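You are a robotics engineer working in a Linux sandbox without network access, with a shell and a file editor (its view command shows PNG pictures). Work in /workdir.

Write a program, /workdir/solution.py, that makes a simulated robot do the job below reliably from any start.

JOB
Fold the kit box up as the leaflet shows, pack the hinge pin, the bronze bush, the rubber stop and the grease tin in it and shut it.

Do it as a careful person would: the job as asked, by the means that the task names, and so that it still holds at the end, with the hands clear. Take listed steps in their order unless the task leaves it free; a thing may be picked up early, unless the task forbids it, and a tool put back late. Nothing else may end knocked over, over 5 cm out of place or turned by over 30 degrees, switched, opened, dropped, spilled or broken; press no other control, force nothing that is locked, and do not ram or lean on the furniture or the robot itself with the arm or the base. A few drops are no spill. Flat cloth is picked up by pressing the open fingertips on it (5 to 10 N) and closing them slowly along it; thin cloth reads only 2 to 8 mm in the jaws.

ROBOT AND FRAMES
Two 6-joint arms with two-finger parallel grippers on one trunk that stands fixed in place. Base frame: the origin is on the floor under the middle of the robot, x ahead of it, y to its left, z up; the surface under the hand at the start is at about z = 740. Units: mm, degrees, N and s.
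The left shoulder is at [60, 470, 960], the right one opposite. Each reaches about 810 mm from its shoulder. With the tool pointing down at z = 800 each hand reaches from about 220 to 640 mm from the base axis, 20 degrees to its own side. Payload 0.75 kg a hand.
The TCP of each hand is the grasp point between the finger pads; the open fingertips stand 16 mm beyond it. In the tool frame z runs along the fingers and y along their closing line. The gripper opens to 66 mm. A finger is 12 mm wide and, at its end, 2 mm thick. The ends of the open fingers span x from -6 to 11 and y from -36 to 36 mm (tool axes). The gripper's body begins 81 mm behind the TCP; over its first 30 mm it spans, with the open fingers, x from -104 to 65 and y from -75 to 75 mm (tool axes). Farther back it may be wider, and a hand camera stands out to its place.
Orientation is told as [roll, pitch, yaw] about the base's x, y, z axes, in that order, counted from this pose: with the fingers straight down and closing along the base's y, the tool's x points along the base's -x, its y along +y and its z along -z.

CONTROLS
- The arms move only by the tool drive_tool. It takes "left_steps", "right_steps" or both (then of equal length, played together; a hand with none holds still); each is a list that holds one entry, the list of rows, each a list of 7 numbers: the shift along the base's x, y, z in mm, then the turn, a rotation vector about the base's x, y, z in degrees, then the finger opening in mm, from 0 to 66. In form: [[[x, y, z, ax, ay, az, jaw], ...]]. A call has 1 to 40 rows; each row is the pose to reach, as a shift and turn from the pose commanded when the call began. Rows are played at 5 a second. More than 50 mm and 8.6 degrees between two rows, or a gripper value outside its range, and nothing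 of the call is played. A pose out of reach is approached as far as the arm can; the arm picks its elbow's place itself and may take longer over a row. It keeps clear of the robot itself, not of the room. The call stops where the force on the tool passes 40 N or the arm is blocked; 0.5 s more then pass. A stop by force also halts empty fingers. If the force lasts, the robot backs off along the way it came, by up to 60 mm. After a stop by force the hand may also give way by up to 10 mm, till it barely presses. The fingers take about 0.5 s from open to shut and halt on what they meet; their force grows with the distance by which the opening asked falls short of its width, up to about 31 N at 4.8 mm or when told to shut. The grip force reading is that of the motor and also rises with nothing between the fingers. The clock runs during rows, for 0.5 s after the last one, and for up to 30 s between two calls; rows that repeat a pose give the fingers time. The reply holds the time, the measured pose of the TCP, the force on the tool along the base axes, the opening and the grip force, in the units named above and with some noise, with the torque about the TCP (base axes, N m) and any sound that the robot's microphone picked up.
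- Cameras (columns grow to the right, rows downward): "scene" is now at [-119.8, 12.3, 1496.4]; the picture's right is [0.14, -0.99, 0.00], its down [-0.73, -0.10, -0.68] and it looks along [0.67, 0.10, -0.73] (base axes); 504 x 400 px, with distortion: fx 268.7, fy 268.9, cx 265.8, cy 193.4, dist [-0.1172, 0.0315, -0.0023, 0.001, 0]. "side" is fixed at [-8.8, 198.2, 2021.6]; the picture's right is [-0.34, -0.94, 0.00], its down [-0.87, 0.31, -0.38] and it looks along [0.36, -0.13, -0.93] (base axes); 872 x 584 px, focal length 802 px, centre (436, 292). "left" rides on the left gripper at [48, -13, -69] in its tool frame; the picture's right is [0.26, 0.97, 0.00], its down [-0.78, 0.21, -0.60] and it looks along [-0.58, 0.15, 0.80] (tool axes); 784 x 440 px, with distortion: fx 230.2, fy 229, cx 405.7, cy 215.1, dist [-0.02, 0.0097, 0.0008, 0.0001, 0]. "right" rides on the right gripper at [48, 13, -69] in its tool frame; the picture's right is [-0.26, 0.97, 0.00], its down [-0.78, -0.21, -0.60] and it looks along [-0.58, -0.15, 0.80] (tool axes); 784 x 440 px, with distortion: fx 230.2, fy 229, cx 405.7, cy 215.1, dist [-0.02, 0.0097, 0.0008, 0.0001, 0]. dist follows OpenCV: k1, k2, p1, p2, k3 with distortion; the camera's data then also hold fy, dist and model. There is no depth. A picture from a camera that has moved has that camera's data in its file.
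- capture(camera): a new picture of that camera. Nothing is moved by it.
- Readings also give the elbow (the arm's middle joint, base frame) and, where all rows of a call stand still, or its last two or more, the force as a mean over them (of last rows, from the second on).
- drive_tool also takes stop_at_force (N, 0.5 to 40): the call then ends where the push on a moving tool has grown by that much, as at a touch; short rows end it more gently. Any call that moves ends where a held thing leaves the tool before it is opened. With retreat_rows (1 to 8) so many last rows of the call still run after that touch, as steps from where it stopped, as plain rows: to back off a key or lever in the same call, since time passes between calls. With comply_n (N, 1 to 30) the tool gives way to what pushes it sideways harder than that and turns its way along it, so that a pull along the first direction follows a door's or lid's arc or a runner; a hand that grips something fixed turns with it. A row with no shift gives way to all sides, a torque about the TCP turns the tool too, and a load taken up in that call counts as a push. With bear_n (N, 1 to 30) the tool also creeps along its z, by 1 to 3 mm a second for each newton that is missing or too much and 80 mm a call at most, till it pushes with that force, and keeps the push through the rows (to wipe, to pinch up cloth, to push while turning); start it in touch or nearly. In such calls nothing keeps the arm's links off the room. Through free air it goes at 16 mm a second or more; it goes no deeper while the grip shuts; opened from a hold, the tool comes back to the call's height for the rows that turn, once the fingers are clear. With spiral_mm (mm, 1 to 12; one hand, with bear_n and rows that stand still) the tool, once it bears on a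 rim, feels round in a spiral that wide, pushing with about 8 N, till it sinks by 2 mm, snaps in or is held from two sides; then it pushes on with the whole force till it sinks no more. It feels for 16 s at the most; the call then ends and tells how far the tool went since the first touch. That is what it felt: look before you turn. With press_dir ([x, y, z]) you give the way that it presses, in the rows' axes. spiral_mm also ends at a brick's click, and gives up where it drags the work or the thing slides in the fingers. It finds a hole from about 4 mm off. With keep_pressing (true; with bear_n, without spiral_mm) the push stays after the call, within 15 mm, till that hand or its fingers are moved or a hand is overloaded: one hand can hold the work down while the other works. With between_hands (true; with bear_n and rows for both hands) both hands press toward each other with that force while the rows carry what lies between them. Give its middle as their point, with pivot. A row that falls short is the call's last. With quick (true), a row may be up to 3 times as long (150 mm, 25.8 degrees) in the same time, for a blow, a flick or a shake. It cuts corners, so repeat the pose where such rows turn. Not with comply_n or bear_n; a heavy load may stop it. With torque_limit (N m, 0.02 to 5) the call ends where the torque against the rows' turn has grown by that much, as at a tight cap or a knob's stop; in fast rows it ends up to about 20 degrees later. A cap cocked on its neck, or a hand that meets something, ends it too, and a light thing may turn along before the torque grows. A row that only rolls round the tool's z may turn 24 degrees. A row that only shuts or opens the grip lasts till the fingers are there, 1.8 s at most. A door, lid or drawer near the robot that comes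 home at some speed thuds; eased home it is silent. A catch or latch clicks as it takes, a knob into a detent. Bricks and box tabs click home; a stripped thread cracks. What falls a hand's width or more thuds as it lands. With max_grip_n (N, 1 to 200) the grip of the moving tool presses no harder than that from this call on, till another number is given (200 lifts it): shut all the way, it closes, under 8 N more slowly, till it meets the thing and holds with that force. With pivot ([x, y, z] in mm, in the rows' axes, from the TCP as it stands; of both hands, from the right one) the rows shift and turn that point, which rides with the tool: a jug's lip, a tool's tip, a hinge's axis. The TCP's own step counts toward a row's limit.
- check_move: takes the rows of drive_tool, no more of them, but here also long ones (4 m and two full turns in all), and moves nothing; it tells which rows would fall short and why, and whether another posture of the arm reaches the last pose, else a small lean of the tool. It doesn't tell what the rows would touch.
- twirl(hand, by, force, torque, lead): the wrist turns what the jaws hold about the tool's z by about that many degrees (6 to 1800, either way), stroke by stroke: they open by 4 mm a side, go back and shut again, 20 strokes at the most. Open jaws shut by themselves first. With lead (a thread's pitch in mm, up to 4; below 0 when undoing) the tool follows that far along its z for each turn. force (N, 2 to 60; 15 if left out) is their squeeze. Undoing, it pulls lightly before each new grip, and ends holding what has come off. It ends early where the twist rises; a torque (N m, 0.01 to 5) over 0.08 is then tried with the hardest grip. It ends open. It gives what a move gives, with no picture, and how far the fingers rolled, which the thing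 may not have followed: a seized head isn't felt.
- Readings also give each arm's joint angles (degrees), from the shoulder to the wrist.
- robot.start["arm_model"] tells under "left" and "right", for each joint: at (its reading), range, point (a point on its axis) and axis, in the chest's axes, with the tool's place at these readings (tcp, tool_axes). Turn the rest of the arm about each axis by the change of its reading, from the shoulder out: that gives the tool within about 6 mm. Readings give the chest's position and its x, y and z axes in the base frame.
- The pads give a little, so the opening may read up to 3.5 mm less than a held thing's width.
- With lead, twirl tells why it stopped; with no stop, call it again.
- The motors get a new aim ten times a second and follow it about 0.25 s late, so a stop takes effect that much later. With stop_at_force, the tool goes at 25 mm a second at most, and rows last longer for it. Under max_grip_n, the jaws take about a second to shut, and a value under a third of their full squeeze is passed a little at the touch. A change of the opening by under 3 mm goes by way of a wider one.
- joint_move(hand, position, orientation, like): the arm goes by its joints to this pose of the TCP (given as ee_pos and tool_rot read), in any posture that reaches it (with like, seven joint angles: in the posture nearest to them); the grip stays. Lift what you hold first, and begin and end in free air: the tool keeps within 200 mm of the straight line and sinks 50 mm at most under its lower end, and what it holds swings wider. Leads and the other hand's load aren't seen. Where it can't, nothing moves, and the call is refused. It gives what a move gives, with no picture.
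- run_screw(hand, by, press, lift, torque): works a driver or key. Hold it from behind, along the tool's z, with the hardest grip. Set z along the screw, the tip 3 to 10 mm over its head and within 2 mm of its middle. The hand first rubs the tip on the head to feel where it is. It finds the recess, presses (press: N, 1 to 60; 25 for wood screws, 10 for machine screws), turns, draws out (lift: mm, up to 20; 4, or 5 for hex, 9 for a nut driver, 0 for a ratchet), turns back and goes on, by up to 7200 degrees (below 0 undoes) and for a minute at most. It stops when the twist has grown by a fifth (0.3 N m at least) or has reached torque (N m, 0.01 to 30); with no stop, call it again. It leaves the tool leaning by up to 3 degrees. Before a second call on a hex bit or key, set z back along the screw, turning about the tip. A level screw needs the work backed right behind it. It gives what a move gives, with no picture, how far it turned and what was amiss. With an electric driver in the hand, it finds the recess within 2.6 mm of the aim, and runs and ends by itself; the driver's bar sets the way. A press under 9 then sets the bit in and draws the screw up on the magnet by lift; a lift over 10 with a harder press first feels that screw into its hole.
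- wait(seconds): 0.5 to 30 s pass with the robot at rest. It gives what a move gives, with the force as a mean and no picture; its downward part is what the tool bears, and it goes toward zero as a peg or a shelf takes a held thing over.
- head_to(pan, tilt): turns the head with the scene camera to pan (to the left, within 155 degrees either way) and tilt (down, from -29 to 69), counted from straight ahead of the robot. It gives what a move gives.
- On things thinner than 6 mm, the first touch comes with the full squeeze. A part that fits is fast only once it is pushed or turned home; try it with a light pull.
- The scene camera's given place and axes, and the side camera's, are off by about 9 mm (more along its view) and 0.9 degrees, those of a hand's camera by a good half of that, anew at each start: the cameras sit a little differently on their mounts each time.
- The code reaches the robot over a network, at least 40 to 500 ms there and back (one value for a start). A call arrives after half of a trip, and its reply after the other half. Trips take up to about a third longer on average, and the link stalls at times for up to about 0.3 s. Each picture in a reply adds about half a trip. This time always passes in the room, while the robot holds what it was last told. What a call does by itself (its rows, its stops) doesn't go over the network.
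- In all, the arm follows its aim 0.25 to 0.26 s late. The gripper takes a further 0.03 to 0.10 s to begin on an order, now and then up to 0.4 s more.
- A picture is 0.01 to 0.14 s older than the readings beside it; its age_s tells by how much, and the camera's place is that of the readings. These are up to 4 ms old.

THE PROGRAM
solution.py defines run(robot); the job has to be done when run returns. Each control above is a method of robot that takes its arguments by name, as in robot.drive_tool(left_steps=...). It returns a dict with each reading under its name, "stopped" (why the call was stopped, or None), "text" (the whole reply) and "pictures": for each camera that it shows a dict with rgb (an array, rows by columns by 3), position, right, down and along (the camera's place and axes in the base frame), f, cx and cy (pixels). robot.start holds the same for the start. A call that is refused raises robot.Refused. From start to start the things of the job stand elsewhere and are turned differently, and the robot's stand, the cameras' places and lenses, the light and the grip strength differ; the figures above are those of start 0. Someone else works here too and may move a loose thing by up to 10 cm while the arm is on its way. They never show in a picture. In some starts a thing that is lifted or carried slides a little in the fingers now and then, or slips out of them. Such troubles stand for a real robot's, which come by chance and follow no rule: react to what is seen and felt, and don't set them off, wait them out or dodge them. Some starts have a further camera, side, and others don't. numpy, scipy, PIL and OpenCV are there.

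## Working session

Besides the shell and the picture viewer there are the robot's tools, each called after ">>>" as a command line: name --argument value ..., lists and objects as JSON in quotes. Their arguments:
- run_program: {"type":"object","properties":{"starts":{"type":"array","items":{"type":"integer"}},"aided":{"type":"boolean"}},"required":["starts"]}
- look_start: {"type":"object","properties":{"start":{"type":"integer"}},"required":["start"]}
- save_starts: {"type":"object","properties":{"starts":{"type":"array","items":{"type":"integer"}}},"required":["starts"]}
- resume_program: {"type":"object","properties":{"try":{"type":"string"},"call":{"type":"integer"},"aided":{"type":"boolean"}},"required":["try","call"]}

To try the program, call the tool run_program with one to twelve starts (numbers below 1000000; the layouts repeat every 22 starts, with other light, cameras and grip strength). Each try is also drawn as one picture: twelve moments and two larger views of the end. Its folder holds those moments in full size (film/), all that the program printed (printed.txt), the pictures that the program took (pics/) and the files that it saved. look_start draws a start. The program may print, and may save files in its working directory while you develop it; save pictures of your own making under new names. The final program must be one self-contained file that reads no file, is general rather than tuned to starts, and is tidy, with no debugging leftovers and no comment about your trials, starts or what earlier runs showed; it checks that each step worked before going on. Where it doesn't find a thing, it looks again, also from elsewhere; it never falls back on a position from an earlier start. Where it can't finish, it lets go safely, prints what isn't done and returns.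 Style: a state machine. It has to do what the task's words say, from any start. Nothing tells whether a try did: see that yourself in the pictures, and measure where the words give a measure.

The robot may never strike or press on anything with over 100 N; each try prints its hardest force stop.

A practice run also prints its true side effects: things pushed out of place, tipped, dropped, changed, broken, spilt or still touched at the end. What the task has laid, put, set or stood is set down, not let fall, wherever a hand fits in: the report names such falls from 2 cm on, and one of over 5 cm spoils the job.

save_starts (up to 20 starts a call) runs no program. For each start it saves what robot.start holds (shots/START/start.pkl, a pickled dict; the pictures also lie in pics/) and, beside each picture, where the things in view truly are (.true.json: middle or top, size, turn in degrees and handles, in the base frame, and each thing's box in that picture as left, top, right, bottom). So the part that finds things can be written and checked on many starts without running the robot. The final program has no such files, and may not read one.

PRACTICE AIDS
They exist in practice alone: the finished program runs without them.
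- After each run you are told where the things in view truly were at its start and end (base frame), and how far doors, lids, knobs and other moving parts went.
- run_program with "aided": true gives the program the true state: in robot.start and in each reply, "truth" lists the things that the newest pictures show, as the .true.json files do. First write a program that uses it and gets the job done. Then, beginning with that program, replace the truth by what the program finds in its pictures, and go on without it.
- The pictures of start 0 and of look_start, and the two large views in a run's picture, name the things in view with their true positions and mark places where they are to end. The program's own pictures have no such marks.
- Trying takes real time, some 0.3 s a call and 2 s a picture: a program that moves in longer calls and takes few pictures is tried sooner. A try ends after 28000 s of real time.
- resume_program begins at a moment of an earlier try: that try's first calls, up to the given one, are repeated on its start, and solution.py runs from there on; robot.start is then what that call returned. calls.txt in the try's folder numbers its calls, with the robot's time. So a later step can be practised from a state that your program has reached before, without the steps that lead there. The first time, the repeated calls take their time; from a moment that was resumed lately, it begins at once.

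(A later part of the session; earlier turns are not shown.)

```bash
cd /workdir && sed -n 1,300p src/40_job.py
```

```text
# ---------------------------------------------------------------- the job

def leaning(arm, heading, tilt, spin=0.0):
    """Tool axes leaning `tilt` from upright toward `heading` (0: to the other arm, 90: away from the robot)."""
    s = arm.side
    return turn(UP * s * (heading - 90)) @ turn([0, -tilt, 0]) @ DOWNWARD @ turn(UP * s * spin)


def watching(arm):
    return Pose(vec(390, 225 * arm.side, 940), leaning(arm, 12, 56, 180), 66)


def aside(arm):
    return Pose(vec(310, 490 * arm.side, 980), leaning(arm, 70, 0), 66)


FRONT_RAISED = {"front": 42, "rim": 4, "inner": 29}
RIM_CREASED = {"front": 22, "rim": 52, "inner": 20}
FRONT_LOCKED = {"front": 89.5, "rim": 81, "inner": 98, "near front ear": 90, "far front ear": 90}
BACK_RAISED = {"back": 44, "flap": 52}
LID_SHUT = {"back": 89, "lid": 91, "flap": 88}


class Job:
    def __init__(self, robot):
        self.robot, self.body, self.parts = robot, Body(robot), kit_parts()
        self.card = self.scene_error = self.lid_arm = self.front_arm = None
        self.clicked = self.card_seen = False

    @property
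    def locked(self):
        return self.clicked and self.card["front"] > 80 and self.card["rim"] + self.card["inner"] > 150

    def packed(self, part):
        return part.middle is not None and (np.abs(self.card.local(part.middle)[:2]) < (85, 68)).all() and self.card["back"] > 20

    # ------------------------------------------------------------ looking

    def picture(self, camera):
        picture = self.robot.capture(camera=camera)["pictures"][camera]
        SPY.shot(self, camera, picture)  # DEV
        return picture

    def view(self, arm=None):
        """A new view of that arm's camera, or else of the scene camera."""
        view = hand_view(arm, self.picture(arm.name)) if arm else View(self.picture("scene"))
        if not arm:
            view.nudge(self.scene_error)
            view.doubt, view.nudged = vec(0.7, 0.7, 0.7, 0.01, 0.01, 0.01), np.zeros(6)
        view.mask(self.body.arms)
        return view

    def tour(self, arm):
        """Pictures of the flat card from widely different postures of an arm."""
        pictures = []
        for ahead, across, height, *lean in ((-60, 170, 150, 35, 0, 0), (50, 170, 120, -10, 20, 0), (0, 200, 80, 0, 30, 0),
                                             (-30, 60, 110, 10, 30, -80), (-120, 100, 110, 60, 15, 0), (10, 90, 130, 40, 20, 70)):
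            pose = Pose(self.card.at(0, 64, 0) + vec(ahead, across * arm.side, height), leaning(arm, *lean), 66)
            for _ in range(15):
                if arm.room(pose) < 5:
                    pose = pose.shifted(15 * unit((arm.shoulder - pose.tip) * LEVEL))
            self.swing({arm: pose})
            arm.learn_lag(0.25)
            pictures.append(self.picture(arm.name))
        self.swing({arm: watching(arm)})
        pictures.append(self.picture(arm.name))
        self.swing({arm: aside(arm)})
        return pictures

    def survey(self):
        """Finds the flat card and uses it to measure the errors of the arms and cameras."""
        arms = self.body.arms
        for arm in arms:
            self.body.go(arm, aside(arm))
        self.robot.head_to(pan=0, tilt=52 if self.card is None else 58)
        shapes = [Card(420, 0, yaw, hand) for hand in (1, -1) for yaw in range(-88, 90, 4)]
        self.card = find_card(View(self.picture("scene")), shapes)
        pictures = {arm: self.tour(arm) for arm in arms}
        scene = View(self.picture("scene"))
        if np.abs(find_card(scene, shapes).surface() - self.card.surface()).mean() > 6:
            raise Trouble("the card has moved")
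        counts = [calibrate(arms, pictures, self.card) for _ in range(2)][-1]
        note(counts, self.card.state[:3], [(a.errors, a.mount_error, a.lag) for a in arms], SPY.tell())  # DEV
        for arm in arms:
            arm.goal = arm.pose.with_jaw(66)
        if min(counts) < 4 or fit_flat(scene, self.card, vec(14, 9, 14, 1, 1, 1), (5, 3, 2, 2)) is None:
            raise Trouble("the card was not seen well enough")
        self.scene_error = scene.nudged
        self.lid_arm, self.front_arm = arms[::self.card.hand]
        frame_error(self)  # DEV
        self.spot_parts([self.view()], 0.6)

    def look(self, arms, expected=()):
        """Finds the card's place and folds from the scene camera and these arms' cameras; gives the views."""
        views, card = [self.view()] + [self.view(arm) for arm in arms], self.card
        guesses = [card.folded(expected), card] if expected else [card]
        sightings = [track(views, guess) for guess in guesses]
        if not any(sighting.sure for sighting in sightings):
            for guess in guesses:
                shapes = [guess.moved(guess.state[:3] + UP * by) for by in range(-44, 45, 4)]
                sightings.append(track(views, find_card(views[0], shapes)))
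        best = max(sightings, key=lambda sighting: sighting.evidence)
        for part in filter(self.packed, self.parts):
            part.middle = best.card.at(*card.local(part.middle))
        card.state, self.card_seen = best.card.state, best.evidence > 0
        if self.locked:
            card.state = card.folded(FRONT_LOCKED).state
        SPY.compare(self, sightings)  # DEV
        return views

    def spot_parts(self, views, least):
        """Notes where the views show the parts that are not packed yet."""
        for part in self.parts:
            if not self.packed(part):
                region = () if part.middle is None else (part.middle, (130, 130))
                score, middle, heading = max((find_part(view, part, *region) for view in views), key=lambda find: find[0])
                if score > least:
                    part.middle, part.heading = middle, heading
                SPY.compare_part(self, part, score)  # DEV

    def search(self):
        """Looks for missing parts with the arms out of the way, then from over the table and the box."""
        self.swing({arm: aside(arm) for arm in self.body.arms})
        self.spot_parts([self.view()], 0.6)
        for (ahead, across), arm in product(((400, 90), (320, 330), (520, 330)), self.body.arms):
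            if any(part.middle is None for part in self.parts):
                self.swing({arm: arm.eased(Pose(vec(ahead, across * arm.side, 960), leaning(arm, 20, 15), 66))})
                self.spot_parts([self.view(arm)], 0.65)
                self.swing({arm: aside(arm)})

    # ------------------------------------------------------------ getting about

    def other(self, arm):
        return self.body.left if arm is self.body.right else self.body.right

    def arm_for(self, panel):
        return self.lid_arm if PANELS[panel].crease[1] > 0 else self.front_arm

    def own_side(self, arm):
        """The way to the arm's end of the card, in card coordinates."""
        return V if arm is self.lid_arm else -V

    def part_points(self, but=None):
        return np.vstack([UP] + [part.points() for part in self.parts if part.middle is not None and part is not but])

    def swing(self, goals):
        load = self.body.load
        obstacles = np.vstack([self.card.surface(), self.part_points(but=load)])
        obstacles = obstacles[obstacles[:, 2] > TABLE + 15]
        self.body.play({arm: swung(arm, pose, obstacles, load.length / 2 if load else 0) for arm, pose in goals.items()})

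    def watch(self, expected):
        """Takes both hands clear and looks at the card from both its ends."""
        if self.scene_error is None:
            return
        self.swing({arm: watching(arm) for arm in self.body.arms})
        for arm in self.body.arms:
            self.body.go(arm, arm.goal)
        self.spot_parts(self.look(self.body.arms, expected), 0.7)
        if not self.card_seen:
            raise Trouble("the box was not recognised")

    def standoff(self, arm, pose):
        back = self.card.axes @ self.own_side(arm) * 50
        return arm.eased(pose.pushing().shifted(back + UP * max(0, TABLE + 100 - pose.tip[2])))

    def come_near(self, goals):
        """Brings hands over the poses where they are to work and looks at the card from there."""
        self.swing({arm: self.standoff(arm, pose) for arm, pose in goals.items()})
        for arm in goals:
            arm.learn_lag(0.3)
        place = self.card.state[:3]
        self.look(goals)
        if np.abs((self.card.state[:3] - place) * vec(1, 1, 3)).max() > 15:
            raise Trouble("the box has moved")

    def descend(self, arm, pose, gap=0):
        """Comes down on a pose from above and stops `gap` over it."""
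        pose = pose.pushing().shifted(UP * gap)
        self.body.move(arm, [arm.eased(pose.shifted(UP * max(0, TABLE + 75 - pose.tip[2]))), pose])
        self.body.settle(arm)

    def withdraw(self, *arms):
        tracks = {}
        for arm in arms:
            free = arm.pose.with_jaw(arm.goal.jaw)
            above = arm.eased(free.shifted(UP * max(20, TABLE + 75 - free.tip[2])))
            tracks[arm] = straight(arm.goal, [free, above, self.standoff(arm, above)], 20)
        self.body.play(tracks)

    def let_go(self):
        """Sets down what is carried, eases the grips and draws the hands back along their fingers."""
        body, load = self.body, self.body.load
        body.load = None
        for arm in body.arms:
            pose = arm.pose
            if load and arm.goal.jaw == 0 and arm.opening > 8:
                pose = pose.shifted(UP * (TABLE + 5 - pose.tip[2]))
                body.move(arm, [pose.with_jaw(0)], step=10)
            pose = pose.with_jaw(min(66, arm.opening + 12))
            body.move(arm, [pose, pose, pose, arm.eased(pose.shifted(10 * UP - 60 * pose.axes[:, 2]))], step=12, max_grip_n=200)

    def stance(self, arm, panel, along, camera, path, least=0):
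        """The stance with the least lean from which the arm reaches all of `path(stance)`."""
        for room, lean in product((6, 0), range(least, 43, 2)):
            stance = Stance(self.card, panel, along, camera, lean)
            if min(arm.room(pose) for pose in path(stance)) > room:
                return stance
        raise Trouble(f"the {panel} is out of reach")

    # ------------------------------------------------------------ holding and shifting the card

    def holding(self, arm, u, v, tilt=35):
        side = self.own_side(arm)[1]
        return arm.eased(pressing(self.card, u, v, 90 * side, tilt, 90 * side))

    def steadying(self, arm, u, v, path, angles=()):
        """A pose that presses on the card near (u, v), clear of its raised panels and of the other hand's path."""
        side, card = self.own_side(arm)[1], self.card.folded(angles)
        worker = cKDTree(np.vstack([points for pose in path for points in hand_points(pose)]))
        best = (-np.inf, None)
        for du, dv, heading, tilt in product((-20, 0, 20), (-25, 0, 25), (70, 90, 110), (20, 28, 35, 42)):
            pose = pressing(card, u + du, v + dv, heading * side, tilt, 90 * side)
            points = np.vstack(hand_points(pose))
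            raised = gaps_to_card(points[points[:, 2] > TABLE + 20], card).values()
            clear = min(worker.query(points, distance_upper_bound=40)[0].min() - 10, *raised, 3 * arm.room(pose), 14)
            score = clear - np.hypot(du, dv) / 10 - abs(heading - 90) / 30 - tilt / 30
            best = max(best, (score, pose), key=lambda entry: entry[0])
        return best[1]

    def hold(self, arm, pose, force=18, against=(0, 0, 0)):
        self.descend(arm, pose, 6)
        self.body.move(arm, [pose.pushing(-3 * UP), pose.pushing(-force * UP + against)], step=4, rest=0)

    @property
    def workplace(self):
        return vec(412, -54 * self.card.hand, -1.5 * self.card.hand)

    def in_place(self):
        return np.abs((self.card.state[:3] - self.workplace) * vec(1.2, 1, 4)).max() < 24

    def drag(self):
        """Slides the card to the workplace with a fingertip of each hand."""
        arms = self.body.arms

        def touch(arm):
            spot = self.card.at(0, 170 if arm is self.lid_arm else -10, 4)
            return arm.eased(Pose(spot, leaning(arm, 0, 25, -90), 0))

        self.come_near({arm: touch(arm) for arm in arms})
        for arm in arms:
            self.hold(arm, touch(arm), 7)
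        start = self.card.state[:3].copy()
        count = int(np.abs((self.workplace - start) * vec(1, 1, 3)).max() / 7) + 2
        tracks = {arm: [arm.goal] for arm in arms}
        for part in np.arange(1, count + 1) / count:
            self.card.state[:3] = start + part * (self.workplace - start)
            for arm, track in tracks.items():
                track.append(touch(arm).pushing(2 * unit(touch(arm).tip - track[-1].tip) - 7 * UP))
        self.body.play(tracks)
        for _ in range(3):
            self.body.play({arm: [arm.goal.pushing(arm.goal.push + 0.7 * arm.force_for(arm.miss() * LEVEL) * LEVEL)] for arm in arms})
        self.withdraw(*arms)

    def slide(self):
        """Slides the box to the workplace by its front wall."""
        arm, stance = self.front_arm, Stance(self.card, "front", 0, -U, 15)
        self.come_near({arm: stance.pose(-3.5, 24, 0, 36)})
        self.descend(arm, stance.pose(-3.5, 24, 0, 36))
        self.body.move(arm, [stance.pose(-3.5, 24, 0, 0)], rest=3)
        self.card.state[:3] = self.workplace
        self.body.move(arm, [stance.pose(-3.5, 24, 0, 0)], step=10)
        self.body.move(arm, [stance.pose(-3.5, 24, 0, 36)], rest=2)
        self.withdraw(arm)

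    def bring_to_place(self):
        (self.slide if self.locked else self.drag)()

    # ------------------------------------------------------------ folding

    def loosen(self, panel, along, camera):
        """Pinches a flat panel's edge against a finger that presses beyond its crease, and rolls the hand to lift it."""
        arm, body, start, level = self.arm_for(panel), self.body, PANELS[panel].depth - 62, 3.0
        stance = self.stance(arm, panel, along, camera, lambda s: [s.pose(start, -15, roll, 66, -1) for roll in (level, -36)])

        def pinch(inner, roll, span):
            return stance.pose(inner, 3.5, roll, span, -1, push=(0, np.interp(roll, (-36, -15), (-16, -21))))

        self.come_near({arm: pinch(start, level, 66)})
        self.hold(arm, pinch(start, level, 66), 21)
        t = self.brief(arm, stance)  # DEV
        body.play({arm: [arm.goal.with_jaw(53)] * 4}, max_grip_n=11)
        t += self.brief(arm, stance)  # DEV
        inner, span = stance.place(arm.pose, -1)[0], arm.opening
        rolls = np.r_[level - 1, 1, 0, -2:-37:-2.6]
        body.play({arm: [pinch(inner, roll, span - roll ** 2 / 260).with_jaw(38 if roll < 1 else 53) for roll in rolls]})
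        note("  .", stance.lean, t, arm.opening)  # DEV
        body.move(arm, [arm.pose.with_jaw(arm.opening + 6)], max_grip_n=200)
```

```bash
cd /workdir && sed -n 300,560p src/40_job.py
```

```text
        body.move(arm, [arm.pose.with_jaw(arm.opening + 6)], max_grip_n=200)
        self.withdraw(arm)

    def overfold(self, panel, along, angle, spot, dwell):
        """Folds a loosened panel far enough over, and for long enough, that it springs back to upright."""
        arm = self.arm_for(panel)
        helper, angles = self.other(arm), np.r_[24:angle - 5:14.5, angle, angle, angle]

        def poses(stance):
            return [stance.pose(stance.panel.depth + 6, 4, 0, 66, 1)] + fold_path(stance, angles, 0)

        stance = self.stance(arm, panel, along, self.own_side(arm), poses, 20)
        self.come_near({helper: self.holding(helper, *spot), arm: poses(stance)[0]})
        path = poses(stance)
        hold = self.steadying(helper, *spot, path, {panel: angle})
        self.hold(helper, hold, against=1.5 * unit((path[6].tip - hold.tip) * LEVEL))
        SPY.stance = stance  # DEV
        self.descend(arm, path[0])
        self.body.follow(arm, path[1:], most=20)
        self.body.wait(dwell)
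        self.say(f"over {stance.lean}", arm, stance)  # DEV
        self.body.move(arm, fold_path(stance, np.linspace(angle, 0.5 * angle, 6), 0), step=10)
        if "side" in panel:
            self.body.move(arm, [stance.pose(-15, 36, 0, 30, -1), stance.pose(8, 36, 0, 20, -1)], step=8)
        self.withdraw(arm)
        self.withdraw(helper)

    def fold_ear(self, ear, spot, last, dwell):
        arm, poses = self.arm_for(ear), partial(ear_path, first=self.card[ear], last=last)
        helper, camera = self.other(arm), self.own_side(arm)
        stance = self.stance(arm, PANELS[ear].parent, 73 * camera[1], camera, poses, 22)
        self.come_near({arm: poses(stance)[0], helper: self.holding(helper, *spot)})
        path = poses(stance)
        self.hold(helper, self.steadying(helper, *spot, path))
        self.descend(arm, path[0])
        SPY.stance = stance  # DEV
        self.body.follow(arm, path[1:])
        self.body.wait(dwell)
        self.say(f"ear {stance.lean}", arm, stance)  # DEV
        self.body.move(arm, path[:-7:-1], step=10, rest=0)
        self.withdraw(arm)
        self.withdraw(helper)

    def hold_for_front(self):
        """One hand holds the floor down while the other pushes both sides quite upright."""
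        arm, helper, stance = self.front_arm, self.lid_arm, Stance(self.card, "front", 0, -U, 0)
        self.come_near({arm: raise_path(stance)[0], helper: self.holding(helper, 0, 50)})
        self.hold(helper, self.holding(helper, 0, 50), against=self.card.axes @ V * -2)
        SPY.stance = None  # DEV
        for side in (1, -1):
            self.swing({arm: stance.pose(-25, 75, 35, 0, along=128 * side)})
            self.descend(arm, stance.pose(-25, 32, 35, 0, along=128 * side))
            self.body.follow(arm, [stance.pose(-25, 32, 35, 0, along=way * side) for way in (108, 101, 101)])
            self.body.move(arm, [stance.pose(-25, height, 35, 0, along=120 * side) for height in (32, 75)])
        SPY.stance = stance  # DEV
        return stance

    def raise_front(self, stance):
        arm, path = self.front_arm, raise_path(stance)
        self.swing({arm: path[0].shifted(75 * UP)})
        self.descend(arm, path[0])
        self.say("stood", arm, stance)  # DEV
        self.body.follow(arm, path)
        self.body.move(arm, [stance.pose(20, 85, 35, 0), stance.pose(75, 75, 35, 0), stance.pose(80, 110, 35, 66)])
        self.look([arm], FRONT_RAISED)
        self.say("raised", arm, stance)  # DEV

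    def crease_rim(self, stance):
        arm, path = self.front_arm, brake_path(stance)
        self.body.move(arm, [stance.pose(55, 105, 35, 66), stance.pose(48, 60, 35, 66), path[0].with_jaw(66)])
        self.body.settle(arm)
        self.body.move(arm, path[:1], rest=4)
        self.say("  . shut", arm, stance)  # DEV
        self.body.follow(arm, path[1:], only=UP)
        self.body.wait(5)
        self.say("dwelt", arm, stance)  # DEV
        self.body.move(arm, [path[3].pushing(), path[3].pushing().with_jaw(66)], rest=2)
        self.body.move(arm, [stance.pose(45, 100, 10, 66), stance.pose(80, 110, 35, 66)])
        self.look([arm], RIM_CREASED)
        self.say("free", arm, stance)  # DEV

    def roll_front(self, stance):
        arm, body, path = self.front_arm, self.body, roll_path(stance)
        body.move(arm, [stance.pose(80, 90, 10, 66, 1), stance.pose(70, 10, 10, 66, 1), stance.pose(55, 6, 35, 66, 1)])
        body.settle(arm)
        body.heard = ""
        body.follow(arm, path[:4])
        body.follow(arm, path[4:], only=UP)
        self.say("rolled", arm, stance)  # DEV
        path = lock_path(stance)
        for pose in path + path[2:] * 2:
            if body.heard.count("click") < 2:
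                body.follow(arm, [pose])
                body.wait(1)
        self.clicked = "click" in body.heard
        self.say("locked", arm, stance)  # DEV
        body.move(arm, [stance.pose(0, 20, 10, 66), stance.pose(15, 75, 20, 66)], rest=2)

    def lock_front(self):
        stance = self.hold_for_front()
        if self.card["rim"] < 30:
            if self.card["front"] < 25:
                self.raise_front(stance)
            self.crease_rim(stance)
        self.roll_front(stance)
        self.withdraw(self.front_arm)
        self.withdraw(self.lid_arm)

    def raise_back(self):
        arm, helper = self.lid_arm, self.front_arm
        stance = Stance(self.card, "back", 0, -U, 22)
        self.come_near({arm: hoist_path(stance)[0], helper: self.holding(helper, 0, 20)})
        self.hold(helper, self.holding(helper, 0, 20))
        path = [arm.eased(pose) for pose in hoist_path(stance)]
        SPY.stance = stance  # DEV
        self.descend(arm, path[0])
        self.body.move(arm, path[1:4], step=6, rest=3)
        self.say(f"gripped {stance.lean}", arm, stance)  # DEV
        self.body.move(arm, path[4:10], step=12)
        self.body.wait(10)
        self.say("top", arm, stance)  # DEV
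        self.body.move(arm, path[10:], step=12)
        self.say("flap", arm, stance)  # DEV
        self.body.move(arm, [flap_grip(stance, 45, 0, 55), flap_grip(stance, 45, 0, 55, jaw=50)], rest=2)
        self.body.move(arm, [arm.eased(arm.goal.shifted(-40 * arm.goal.axes[:, 2]))])
        self.swing({arm: watching(arm)})
        self.withdraw(helper)

    # ------------------------------------------------------------ carrying parts

    def clearance(self, arm, pose, part):
        """The room, in mm, that a hand coming down on a pose leaves to the card, the other parts and the arm's limits."""
        room = min(arm.room(pose), arm.room(pose.shifted(30 * UP)))
        if room < 5:
            return room - 50
        fingers, palm = hand_points(pose)
        palm = np.vstack([palm + UP * height for height in (0, 30, 60, 90)])
        return min(*gaps_to_card(fingers[fingers[:, 2] > TABLE + 18], self.card).values(),
                   min(gaps_to_card(palm, self.card).values()) - 12, gap_to_plinth(pose) - 15, 2 * room - 4,
                   cdist(fingers, self.part_points(but=part)).min() - 2, 12) + min(room, 40) / 40

    def plan_carry(self, arm, part, target, headings):
        """The hand's (heading, lean, roll) at the part and at the target, and the width in the jaws."""
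        best = (-8, None)
        for lean, roll in product((0, 10, -10, 20, -20, 30, -30, 38, -38), (0, 13, -13, 26, -26) if part.width < 20 else (0,)):
            cost = abs(lean) / 8 + abs(roll) / 3
            if 12 - cost > best[0]:
                pick = max((self.clearance(arm, grasping(part.middle, heading, lean, roll, min(66, width + 28)), part)
                            - (width - part.width) / 3, heading, width) for heading, width in part.holds())
                put = max((self.clearance(arm, grasping(target, heading, lean, roll, pick[2] + 10), part), heading)
                          for heading in headings)
                if min(pick[0], put[0]) - cost > best[0]:
                    best = (min(pick[0], put[0]) - cost, ((pick[1], lean, roll), (put[1], lean, roll), pick[2]))
        if best[1] is None:
            raise Trouble(f"the {part.name} is out of reach")
        return best[1]

    def carry(self, part, target, headings):
        """Picks a part up and sets it down with its middle at `target`."""
        body = self.body
        arm = body.left if part.middle[1] > 0 else body.right
        for _ in range(4):
            seen = part.middle
            pick, put, width = self.plan_carry(arm, part, target, headings)
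            self.swing({arm: arm.eased(grasping(part.middle + 70 * UP, *pick, 66))})
            score, part.middle, part.heading = find_part(self.view(arm), part, seen, (130, 130))
            SPY.compare_part(self, part, score)  # DEV
            if score < 0.6:
                part.middle = None
                raise Trouble(f"the {part.name} is not where it was")
            if np.linalg.norm(part.middle - seen) < 15:
                break
        pick, put, width = self.plan_carry(arm, part, target, headings)
        wide = grasping(part.middle, *pick, min(66, width + 28))
        self.swing({arm: arm.eased(wide.shifted(45 * UP))})
        body.move(arm, [wide], step=10)
        body.settle(arm)
        body.move(arm, [grasping(part.middle, *pick, width).with_jaw(0)], rest=3)
        note("grasp", vec(*pick), vec(*put), width, arm.opening)  # DEV
        if arm.opening < 8:
            raise Trouble(f"the fingers missed the {part.name}")
        body.load = part
        body.move(arm, [arm.eased(arm.goal.shifted(20 * UP))], step=8, rest=0)
        down = grasping(target, *put, width).with_jaw(0)
        self.swing({arm: down.shifted(12 * UP)})
        body.settle(arm)
        body.load = None
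        body.move(arm, [down.pushing(-2 * UP)], step=4)
        body.move(arm, [down.with_jaw(min(66, arm.opening + 12))], rest=2)
        part.middle, part.heading = target, part.heading + put[0] - pick[0]
        body.move(arm, [arm.eased(arm.goal.shifted(UP * height)) for height in (30, 75)], step=12)

    def workplace_gap(self, points):
        """How far points lie from where the card is to be slid and folded."""
        here = self.card.state[:3]
        taken = [self.card.moved(here + part * (self.workplace - here)).surface() for part in np.linspace(0.15, 1, 6)]
        taken.append(block((-20, 20), (-215, 340), (0, 0)) @ self.card.moved(self.workplace).axes.T + self.workplace)
        return cKDTree(np.vstack(taken)[:, :2]).query(points[:, :2])[0]

    def in_the_way(self):
        return [part for part in self.parts if not self.packed(part) and self.workplace_gap(part.points()).min() < 12]

    def make_room(self):
        """Sets a part that lies in the card's way down farther out."""
        part = self.in_the_way()[0]
        spots = block((370, 540), (300, 450), (TABLE + PART_MIDDLE,) * 2, spacing=15) * vec(1, np.sign(part.middle[1]), 1)
        free = np.minimum(self.workplace_gap(spots), cdist(spots, self.part_points(but=part)).min(1)) - part.length / 2
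        spot = spots[np.argmax(np.minimum(free, 40) - np.linalg.norm(spots - part.middle, axis=1) / 20)]
        self.carry(part, spot, range(0, 360, 20))

    def pack(self, part):
        target = self.card.at(part.spot[0], part.spot[1] * self.card.hand, 3 + PART_MIDDLE)
        self.carry(part, target, self.card.state[2] + np.arange(0, 360, 180 if part.length > 60 else 20))

    # ------------------------------------------------------------ shutting

    def is_shut(self):
        card = self.card
        return card["back"] > 82 and card["back"] + card["lid"] > 177 and min(card["flap"], card["near wing"], card["far wing"]) > 50

    def lower_lid(self, back, front):
        """One hand stops the box from sliding; the other stands the back wall up and folds the lid most of the way."""
        arm, helper = self.lid_arm, self.front_arm
        self.come_near({helper: front.pose(12, 38, 55, 0)})
        self.descend(helper, front.pose(12, 38, 55, 0))
        self.body.move(helper, [front.pose(2, 38, 55, 0)], step=4)
        self.swing({arm: back.pose(200, 170, 70, 66, -1)})
        self.body.go(arm, back.pose(190, 120, 70, 66, -1))
        self.body.move(arm, [back.pose(120, 76, 70, 66, -1)])
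        self.body.settle(arm)
        SPY.stance = back  # DEV
        self.body.follow(arm, [lid_push(back, wall, lid, push=(-force, 0)) for wall, lid, force in (
            (47, 5, 0), (58, 8, 1), (70, 12, 1.5), (81, 16, 2), (90, 25, 3), (90, 38, 3), (90, 50, 3), (90, 60, 3), (90, 68, 3))], most=5)
        self.look([helper], {"back": 90, "lid": 65})
        self.say("lowered", arm, back)  # DEV

    def tuck_flap(self, back, front):
        arm, helper = self.lid_arm, self.front_arm
        SPY.stance = front  # DEV
        self.body.move(helper, [front.pose(32, 58, 55, 0), front.pose(32, 105, 55, 0), flap_push(front, 68, 25)])
        self.body.settle(helper)
        self.body.follow(helper, [flap_push(front, 68, flap) for flap in (55, 75, 95, 110, 110)], most=9)
        self.say("bent", helper, front)  # DEV
        self.body.play({helper: [flap_push(front, lid, 178 - lid).pushing(helper.goal.push) for lid in (70, 72, 74, 76, 78, 78)],
                        arm: [lid_push(back, 90, lid).pushing(arm.goal.push) for lid in (70, 72, 74, 76, 78, 81)]})
        self.say("tucked", helper, front)  # DEV
        self.body.move(helper, [front.pose(10, 62, 55, 0), front.pose(10, 100, 45, 0), front.pose(-25, 95, 35, 0)], step=8)

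    def shut(self):
        arm, helper = self.lid_arm, self.front_arm
        back, front = (Stance(self.card, panel, 0, -U, 0) for panel in ("back", "front"))
        self.lower_lid(back, front)
        self.tuck_flap(back, front)
        self.body.move(arm, [lid_push(back, 90, 84, push=(-3, -1))], step=4)
        self.body.follow(helper, [front.pose(-25, height, 35, 0) for height in (70, 60, 54, 52.5)], only=UP)
        self.body.wait(15)
        self.say("pressed", helper, front)  # DEV
        self.body.move(arm, [back.pose(15, 50, 20, 66, 1), back.pose(50, 90, 20, 66, 1)], step=6)
        self.withdraw(arm)
        self.withdraw(helper)
```

```bash
cd /workdir && cat src/50_states.py exp/dev.py exp/full.py build.sh nt.sh
```

```text
# ---------------------------------------------------------------- the state machine

State = namedtuple("State", "goal reached act tries needs expected", defaults=((), ()))


def work_states(job):
    """The states in their order. `needs` are states that must still hold, `expected` the folds that acting should leave."""
    surveyed = State("card found", lambda: job.card_seen, job.survey, 3)
    found = State("parts found", lambda: all(part.middle is not None for part in job.parts), job.search, 3)
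    cleared = State("room made for folding", lambda: not job.in_the_way(), job.make_room, 10)
    placed = State("box within reach", job.in_place, job.bring_to_place, 4)

    def fold(goal, panel, least, expected, act, *arguments, tries=3):
        return State(goal, lambda: job.card[panel] > least, partial(act, panel, *arguments), tries, (found, cleared, placed), expected)

    states = [surveyed]
    for panel, along, camera, least in (("far side", -60, -V, 15), ("near side", -15, -V, 15), ("inner", 0, -U, 8),
                                        ("far wing", 30, V, 17), ("near wing", 15, V, 17), ("flap", 0, -U, 17)):
        states.append(fold(f"{panel} loosened", panel, least, {panel: least + 4}, job.loosen, along, camera, tries=7))
    for end, spot in (("near", (45, 35)), ("far", (-40, 35))):
        expected = {f"{end} side": 82, f"{end} front ear": -30, f"{end} back ear": -30}
        states.append(fold(f"{end} side up", f"{end} side", 70, expected, job.overfold, -15, 154, spot, 12))
    for ear, spot, least, angle, dwell in (("near back ear", (10, 10), 88, 163, 4), ("far back ear", (-10, 10), 88, 163, 4),
                                           ("near front ear", (0, 10), 78, 155, 0.5), ("far front ear", (0, 10), 78, 155, 0.5)):
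        states.append(fold(f"{ear} in", ear, least, {ear: least + 9}, job.fold_ear, spot, angle, dwell))
    states.append(State("front wall locked", lambda: job.locked, job.lock_front, 4, (found, cleared, placed), FRONT_LOCKED))
    for wing, spot in (("near wing", (40, 150)), ("far wing", (-30, 150))):
        states.append(fold(f"{wing} in", wing, 89, {wing: 97}, job.overfold, 20, 160, spot, 10))
    states.append(State("back wall up and flap in", lambda: job.card["back"] > 30 and job.card["flap"] > 38,
                        job.raise_back, 3, (found, cleared, placed), BACK_RAISED))
    for part in job.parts:
        states.append(State(f"{part.name} packed", partial(job.packed, part), partial(job.pack, part), 7, (found, placed)))
    return states + [State("lid shut", job.is_shut, job.shut, 4, (placed,), LID_SHUT)]


class Machine:
    """Goes round check, act and look until the last state's goal is seen; trouble leads by way of letting go."""

    def __init__(self, robot):
        self.job, self.refused = Job(robot), robot.Refused
        self.states, self.tries, self.mishaps = work_states(self.job), Counter(), 0
        self.state = self.states[0]

    def check(self):
        while self.states and self.states[0].reached():
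            self.states.pop(0)
        if not self.states:
            return None
        for self.state in (*self.states[0].needs, self.states[0]):
            if not self.state.reached():
                break
            del self.tries[self.state.goal]
        self.tries[self.state.goal] += 1
        return self.act if self.tries[self.state.goal] <= self.state.tries else self.give_up

    def act(self):
        self.state.act()
        return self.look

    def look(self):
        self.job.watch(self.state.expected)
        self.mishaps = 0
        return self.check

    def let_go(self):
        self.job.let_go()
        return self.look

    def give_up(self):
        print("Not done:", ", ".join(state.goal for state in self.states))

    def run(self):
        phase = self.check
        while phase:
            try:
                phase = phase()
            except (Trouble, self.refused) as trouble:
                print(f"{self.state.goal}: {trouble}")
                note("TROUBLE", str(trouble)[:90])  # DEV
                self.mishaps += 1
                phase = self.let_go if self.mishaps < 5 else self.give_up


def run(robot):
    Machine(robot).run()


import pickle, time, traceback
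np.set_printoptions(suppress=True, linewidth=220, precision=1)
_NOTES = []
def note(*a):
    _NOTES.append(" ".join(f"{x:.1f}" if isinstance(x, float) else str(x) for x in a))
    if globals().get("OFFLINE"): print(_NOTES[-1])
class Spy:
    def __init__(s, robot):
        s._r = robot; s.start = robot.start; s.Refused = robot.Refused; s.log = []; s.true = {}; s.n = 0; s.calls = []; s.abort = True; s.marks = {}; s.t = 0; s._eat(robot.start)
        global SPY; SPY = s
        if globals().get("RESUME"):
            dummy = dict(position=np.zeros(3), right=vec(1, 0, 0), down=vec(0, 1, 0), along=UP)
            s.start = dict(s.start if "left_ee_pos" in s.start else robot.wait(seconds=0.5), pictures=dict(left=dummy, right=dummy))
    def _eat(s, r):
        s.fresh = {t["name"]: t for t in r.get("truth") or []}; s.true.update(s.fresh)
    def __getattr__(s, k):
        def f(**kw):
            r = getattr(s._r, k)(**kw); s.n += 1; s._eat(r); s.last = r; s.t = r.get('t', s.t)
            if k != "check_move":
                for l in r["text"].split("\n"):
                    if not l.startswith(("t:", "left_", "right_", "chest", "head", "taken", "stops so far", "left joints allow", "right joints allow")): note("  . " * ("left the tool" in l) + f"!{s.n}:", l.replace("; the commanded pose is now the measured one", "")[:160])
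            return r
        return f
    def angles(s, hand=1):
        out = {}
        for n, t in s.fresh.items():
            if "now" in t:
                n = n[8:].replace("left", "near" if hand > 0 else "far").replace("right", "far" if hand > 0 else "near").replace("lid wing", "wing").replace("lid flap", "flap").replace("wall top", "rim").replace(" wall", "")
                out[n] = t["now"]
        return out
    def tell(s, hand=1):
        b = s.fresh.get("kit box", {})
        return f"#{s.n} box {b.get('centre')} {b.get('yaw')} tilt {b.get('tilt')} " + " ".join(f"{k}={v:.0f}" for k, v in sorted(s.angles(hand).items()) if abs(v) > 1.5)
    def shot(s, j, camera, picture):
        c = j.card
        if not s.log or s.log[-1]["n"] != s.n - 1: s.looks = s.__dict__.get("looks", -1) + 1; s.batch = {}
        s.batch.update(s.fresh)
        s.log.append(dict(camera=camera, data={k: v for k, v in picture.items() if k != "rgb"}, n=s.n, true=dict(s.fresh), angles=s.angles(c.hand if c else 1), state=None if c is None else c.state.copy(), hand=c and c.hand, tag=s.__dict__.get("tag"), look=s.__dict__.get("looks", 0), frame_error=j.__dict__.get("frame_error"), scene_error=j.scene_error,
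                          arms={a.name: (a.joints, a.opening, a.errors, a.mount_error, a.mount) for a in j.body.arms}))
    def save(s):
        pickle.dump(s.log, open("log.pkl", "wb")); pickle.dump(s.calls, open("calls.pkl", "wb")); open("notes.txt", "w").write("\n".join(_NOTES) + "\n")
def vet(arm, poses, other=None):
    return f"room {min(arm.room(p) for p in poses):.0f} q {arm.solve(poses[0]).round()} plinth {min(gap_to_plinth(p) for p in poses):.0f} table {min(hand_points(p)[1][:,2].min()-TABLE for p in poses):.0f}" + (f" hand {min(gap_between(p, other) for p in poses):.0f}" if other else "")
def mark(job, name):
    """Saves the job's state so that a later try can resume here."""
    def plain(o):
        if isinstance(o, Arm): return ("Arm", o.name)
        if isinstance(o, list): return ("list", [plain(v) for v in o])
        if isinstance(o, Part): return ("Part", (o.name, o.middle, o.heading))
        if isinstance(o, (Pose, Card)): return (type(o).__name__, dict(o.__dict__))
        if isinstance(o, dict): return ("dict", {k: plain(v) for k, v in o.items()})
        return ("", o)
    state = dict(job={k: plain(v) for k, v in job.__dict__.items() if k not in ("robot", "body")},
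                 **{a.name: {k: plain(v) for k, v in a.__dict__.items()} for a in job.body.arms})
    SPY.marks[name] = (SPY.n, pickle.dumps(state)); SPY.tag = name
    pickle.dump(SPY.marks, open("marks.pkl", "wb"))
def restore(job, blob=None):
    blob = blob or globals().get("RESUME")
    if not blob: return None
    import base64
    name, SPY.n, state = pickle.loads(base64.b64decode(blob)); state = pickle.loads(state)
    def rich(o):
        kind, v = o
        if kind == "Arm": return getattr(job.body, v)
        if kind == "Part":
            p = next(p for p in job.parts if p.name == v[0]); p.middle, p.heading = v[1:]; return p
        if kind == "list": return [rich(x) for x in v]
        if kind == "dict": return {k: rich(x) for k, x in v.items()}
        if kind:
            x = globals()[kind].__new__(globals()[kind]); x.__dict__.update(v); return x
        return v
    for o, key in ((job, "job"), (job.body.left, "left"), (job.body.right, "right")):
        o.__dict__.update({k: rich(v) for k, v in state[key].items()})
    return name
def _say(j, tag, arm, stance):
    note(f"{tag} {stance.place(arm.pose, -1).round()} j{arm.opening:.0f} m{(arm.miss() @ j.card.axes).round()}", SPY.tell(j.card.hand, True))
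Job.say = _say
def _brief(j, arm, st):
    o, i = st.place(arm.pose, 1), st.place(arm.pose, -1)
    return f"|{o[0] - st.panel.depth:+.0f} {i[0]:.0f} dh{o[1] - i[1]:.1f} F{arm.force[2]:.0f} "
Job.brief = _brief
def _trace(s, arm):
    st = s.__dict__.get("stance")
    if st and st.panel.name in s.traced: note(f"  . {st.place(arm.pose, 1).round()} j{arm.opening:.0f} m{(arm.miss() @ st.card.axes).round()} p{(arm.goal.push @ st.card.axes).round()}", s.tell(st.card.hand, True))
Spy.traced = ()
Spy.trace = _trace
def _tell(s, hand=1, changes=False):
    b = s.fresh.get("kit box"); a = s.angles(hand); old = s.__dict__.setdefault("told", {})
    show = {k: v for k, v in a.items() if abs(v - (old.get(k, 0) if changes else 0)) > 1.5}; old.update(show if changes else a)
    short = lambda k: "".join(w[0] for w in k.split()) if " " in k else k
    return f"#{s.n} " + (f"box {b['centre'][0]:.0f},{b['centre'][1]:.0f},{b['yaw']:.0f} " + (f"TILT {b['tilt']} " if b['tilt'] else "") if b else "") + " ".join(f"{short(k)}={v:.0f}" for k, v in sorted(show.items()))
Spy.tell = _tell
CENTRES = {"floor": (0, 0), "front": (0, -101), "rim": (0, -129), "inner": (0, -156.5), "back": (0, 101), "lid": (0, 197), "flap": (0, 288.5)}
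for _n, _s in (("near", -1), ("far", 1)): CENTRES.update({_n + " side": (116.2 * _s, 0), _n + " front ear": (116.3 * _s, -103), _n + " back ear": (116.3 * _s, 101), _n + " wing": (105 * _s, 201)})
def true_card(fresh, guess):
    from scipy.optimize import least_squares
    c = guess.folded(); seen = {}
    for n, t in fresh.items():
        if "now" in t or n == "kit box":
            n = n[8:].replace("left", "near" if c.hand > 0 else "far").replace("right", "far" if c.hand > 0 else "near").replace("lid wing", "wing").replace("lid flap", "flap").replace("wall top", "rim").replace(" wall", "") or "floor"
            if "ear" not in n and "wing" not in n: seen[n] = t["centre"]
            if n != "floor": c[n] = t["now"]
    def res(x):
        c.state[:3] = x; f = c.frames()
        return np.concatenate([(f[n][0] @ vec(*CENTRES[n], 0) + f[n][1] - p)[:2] for n, p in seen.items()] + [(x - guess.state[:3]) * 1e-3])
    res(least_squares(res, guess.state[:3]).x); return c
def to_own(j, x, y, yaw):
    dx, dy, dyaw = j.frame_error
    return np.r_[(turn(UP * dyaw) @ vec(x, y, 0))[:2] + (dx, dy), yaw + dyaw]
def true_parts(j, parts):
    for p in parts:
        t = SPY.true.get(p.name)
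        if t:
            x, y, p.heading = to_own(j, *t["centre"][:2], t["yaw"]); p.middle = vec(x, y, t["centre"][2])
def frame_error(j):
    c = true_card(SPY.true, j.card); dyaw = j.card.state[2] - c.state[2]
    j.frame_error = (*(j.card.state[:2] - (turn(UP * dyaw) @ vec(*c.state[:2], 0))[:2]), dyaw)
def _compare(s, j, sightings):
    s.fresh = s.batch; c = true_card(s.batch, j.card); d = j.card.state[:3] - to_own(j, *c.state[:3])
    bad = " ".join(f"{n}:{j.card[n]:.0f}/{c[n]:.0f}" for n in CREASES if abs(j.card[n] - c[n]) > 6)
    if bad or np.abs(d).max() > 2.5 or not any(x.sure for x in sightings): note("SEE", s.looks, d, [(round(x.evidence), int(x.sure)) for x in sightings], bad)
def _compare_part(s, j, p, score):
    t = s.true.get(p.name)
    if t and (p.middle is None or np.linalg.norm(p.middle[:2] - to_own(j, *t["centre"][:2], 0)[:2]) > 13): note("PART", s.looks, p.name, f"{score:.2f}", p.middle, t["centre"])
Spy.compare = _compare; Spy.compare_part = _compare_part
def short(goal): return "".join(w[:2] for w in goal.split()[:3])
def own(j):
    old = SPY.__dict__.setdefault("owned", {}); show = {k: j.card[k] for k in CREASES if abs(j.card[k] - old.get(k, 0)) > 2.5}; old.update(show)
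    return ",".join(f"{x:.0f}" for x in j.card.state[:3]) + " " + " ".join(f"{''.join(w[0] for w in k.split()) if ' ' in k else k}={v:.0f}" for k, v in show.items())
class Practice(Machine):
    def act(m):
        k = short(m.state.goal); i = sum(x[:-1] == k for x in SPY.marks)
        m.job.left_states = len(m.states); mark(m.job, k + str(min(i, 9))); m.at = SPY.n
        if k == UNTIL or (m.state.tries in (3, 4) and m.state.needs and m.tries[m.state.goal] > MOST): note("STOP at", SPY.tag); return None
        return super().act()
    def look(m):
        r = super().look(); note(f"== {SPY.tag}@{m.at}", own(m.job)); SPY.save(); return r
    def give_up(m): note("GAVE UP", m.state.goal)
def run(robot):
    m = Practice(Spy(robot)); j = m.job; t0 = time.time()
    try:
        if restore(j): m.states = m.states[-j.left_states:]; j.body.wait(0.5)
        m.run(); j.left_states = 1; mark(j, "end0"); j.body.wait(10); j.picture("scene")
        note("END", "DONE" * (not m.states), f"t={SPY.t:.0f} real={time.time() - t0:.0f}", SPY.tell(j.card.hand))
    except Exception: note(traceback.format_exc(limit=-3)[-400:])
    finally: SPY.save()
def short(goal): return "".join(w[:2] for w in goal.split()[:3])
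def run(robot):
    j = Job(Spy(robot)); t0 = time.time()
    try:
        at = restore(j)
        if not at: j.survey(); j.watch()
        states, tries = work_states(j), 0
        if at:
            states, tries = states[[short(s.goal) for s in states].index(at[:-1]):], int(at[-1]); j.body.wait(0.5)
        while states:
            s = states[0]
            if s.reached(): states, tries = states[1:], 0; continue
            mark(j, short(s.goal) + str(tries))
            if tries == min(s.tries, MOST if s.tries == 3 else 9) or short(s.goal) == UNTIL: note("STOP at", SPY.tag); break
            tries += 1; n = SPY.n
            try: s.act()
            except (Trouble, robot.Refused) as e: note("TROUBLE", e); j.let_go()
            j.watch(); note(f"== {SPY.tag}@{n}", SPY.tell(j.card.hand, True))
        else: mark(j, "end0"); j.body.wait(20); j.look([])
        note("END", f"t={SPY.t:.0f} real={time.time() - t0:.0f}", SPY.tell(j.card.hand))
    except Exception: note(traceback.format_exc(limit=-3)[-400:])
    finally: SPY.save()
UNTIL = None; MOST = 2
#!/bin/bash
# ./build.sh exp/eN.py [runs/NNN_startS mark] : practice build (optionally to resume at a mark);  lib.py is for offline use
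cd /workdir
(cat src/*.py exp/dev.py; echo "OFFLINE=True") > lib.py
[ -n "$1" ] && cat src/*.py exp/dev.py $1 > solution.py
[ -n "$2" ] && python3 - "$2" "$3" <<'P'
import sys,pickle,base64
n,s=pickle.load(open(sys.argv[1]+'/marks.pkl','rb'))[sys.argv[2]]
open('solution.py','a').write(f"\nRESUME={base64.b64encode(pickle.dumps((sys.argv[2],n,s)))!r}\n"); print('resume at call',n)
P
python3 -m py_compile solution.py
#!/bin/bash
# ./nt.sh [-v] [pattern of run dirs]: notes of the last run
cd /workdir; skip='^  \. '; [ "$1" = -v ] && { skip='^xxxx'; shift; }
n=${1:-$(ls runs | tail -1 | cut -c1-3)}; for d in runs/${n}*; do echo "#### $d"; grep -vE "$skip|^(cal|left \[|right \[|\[[0-9], [0-9]\])" $d/notes.txt | sed -E "s/ +/ /g; s/\[ /[/g; s/\. / /g; s/\.\]/]/g; s/ #[0-9]+ box/ /; s/-0\b/0/g"; done
```

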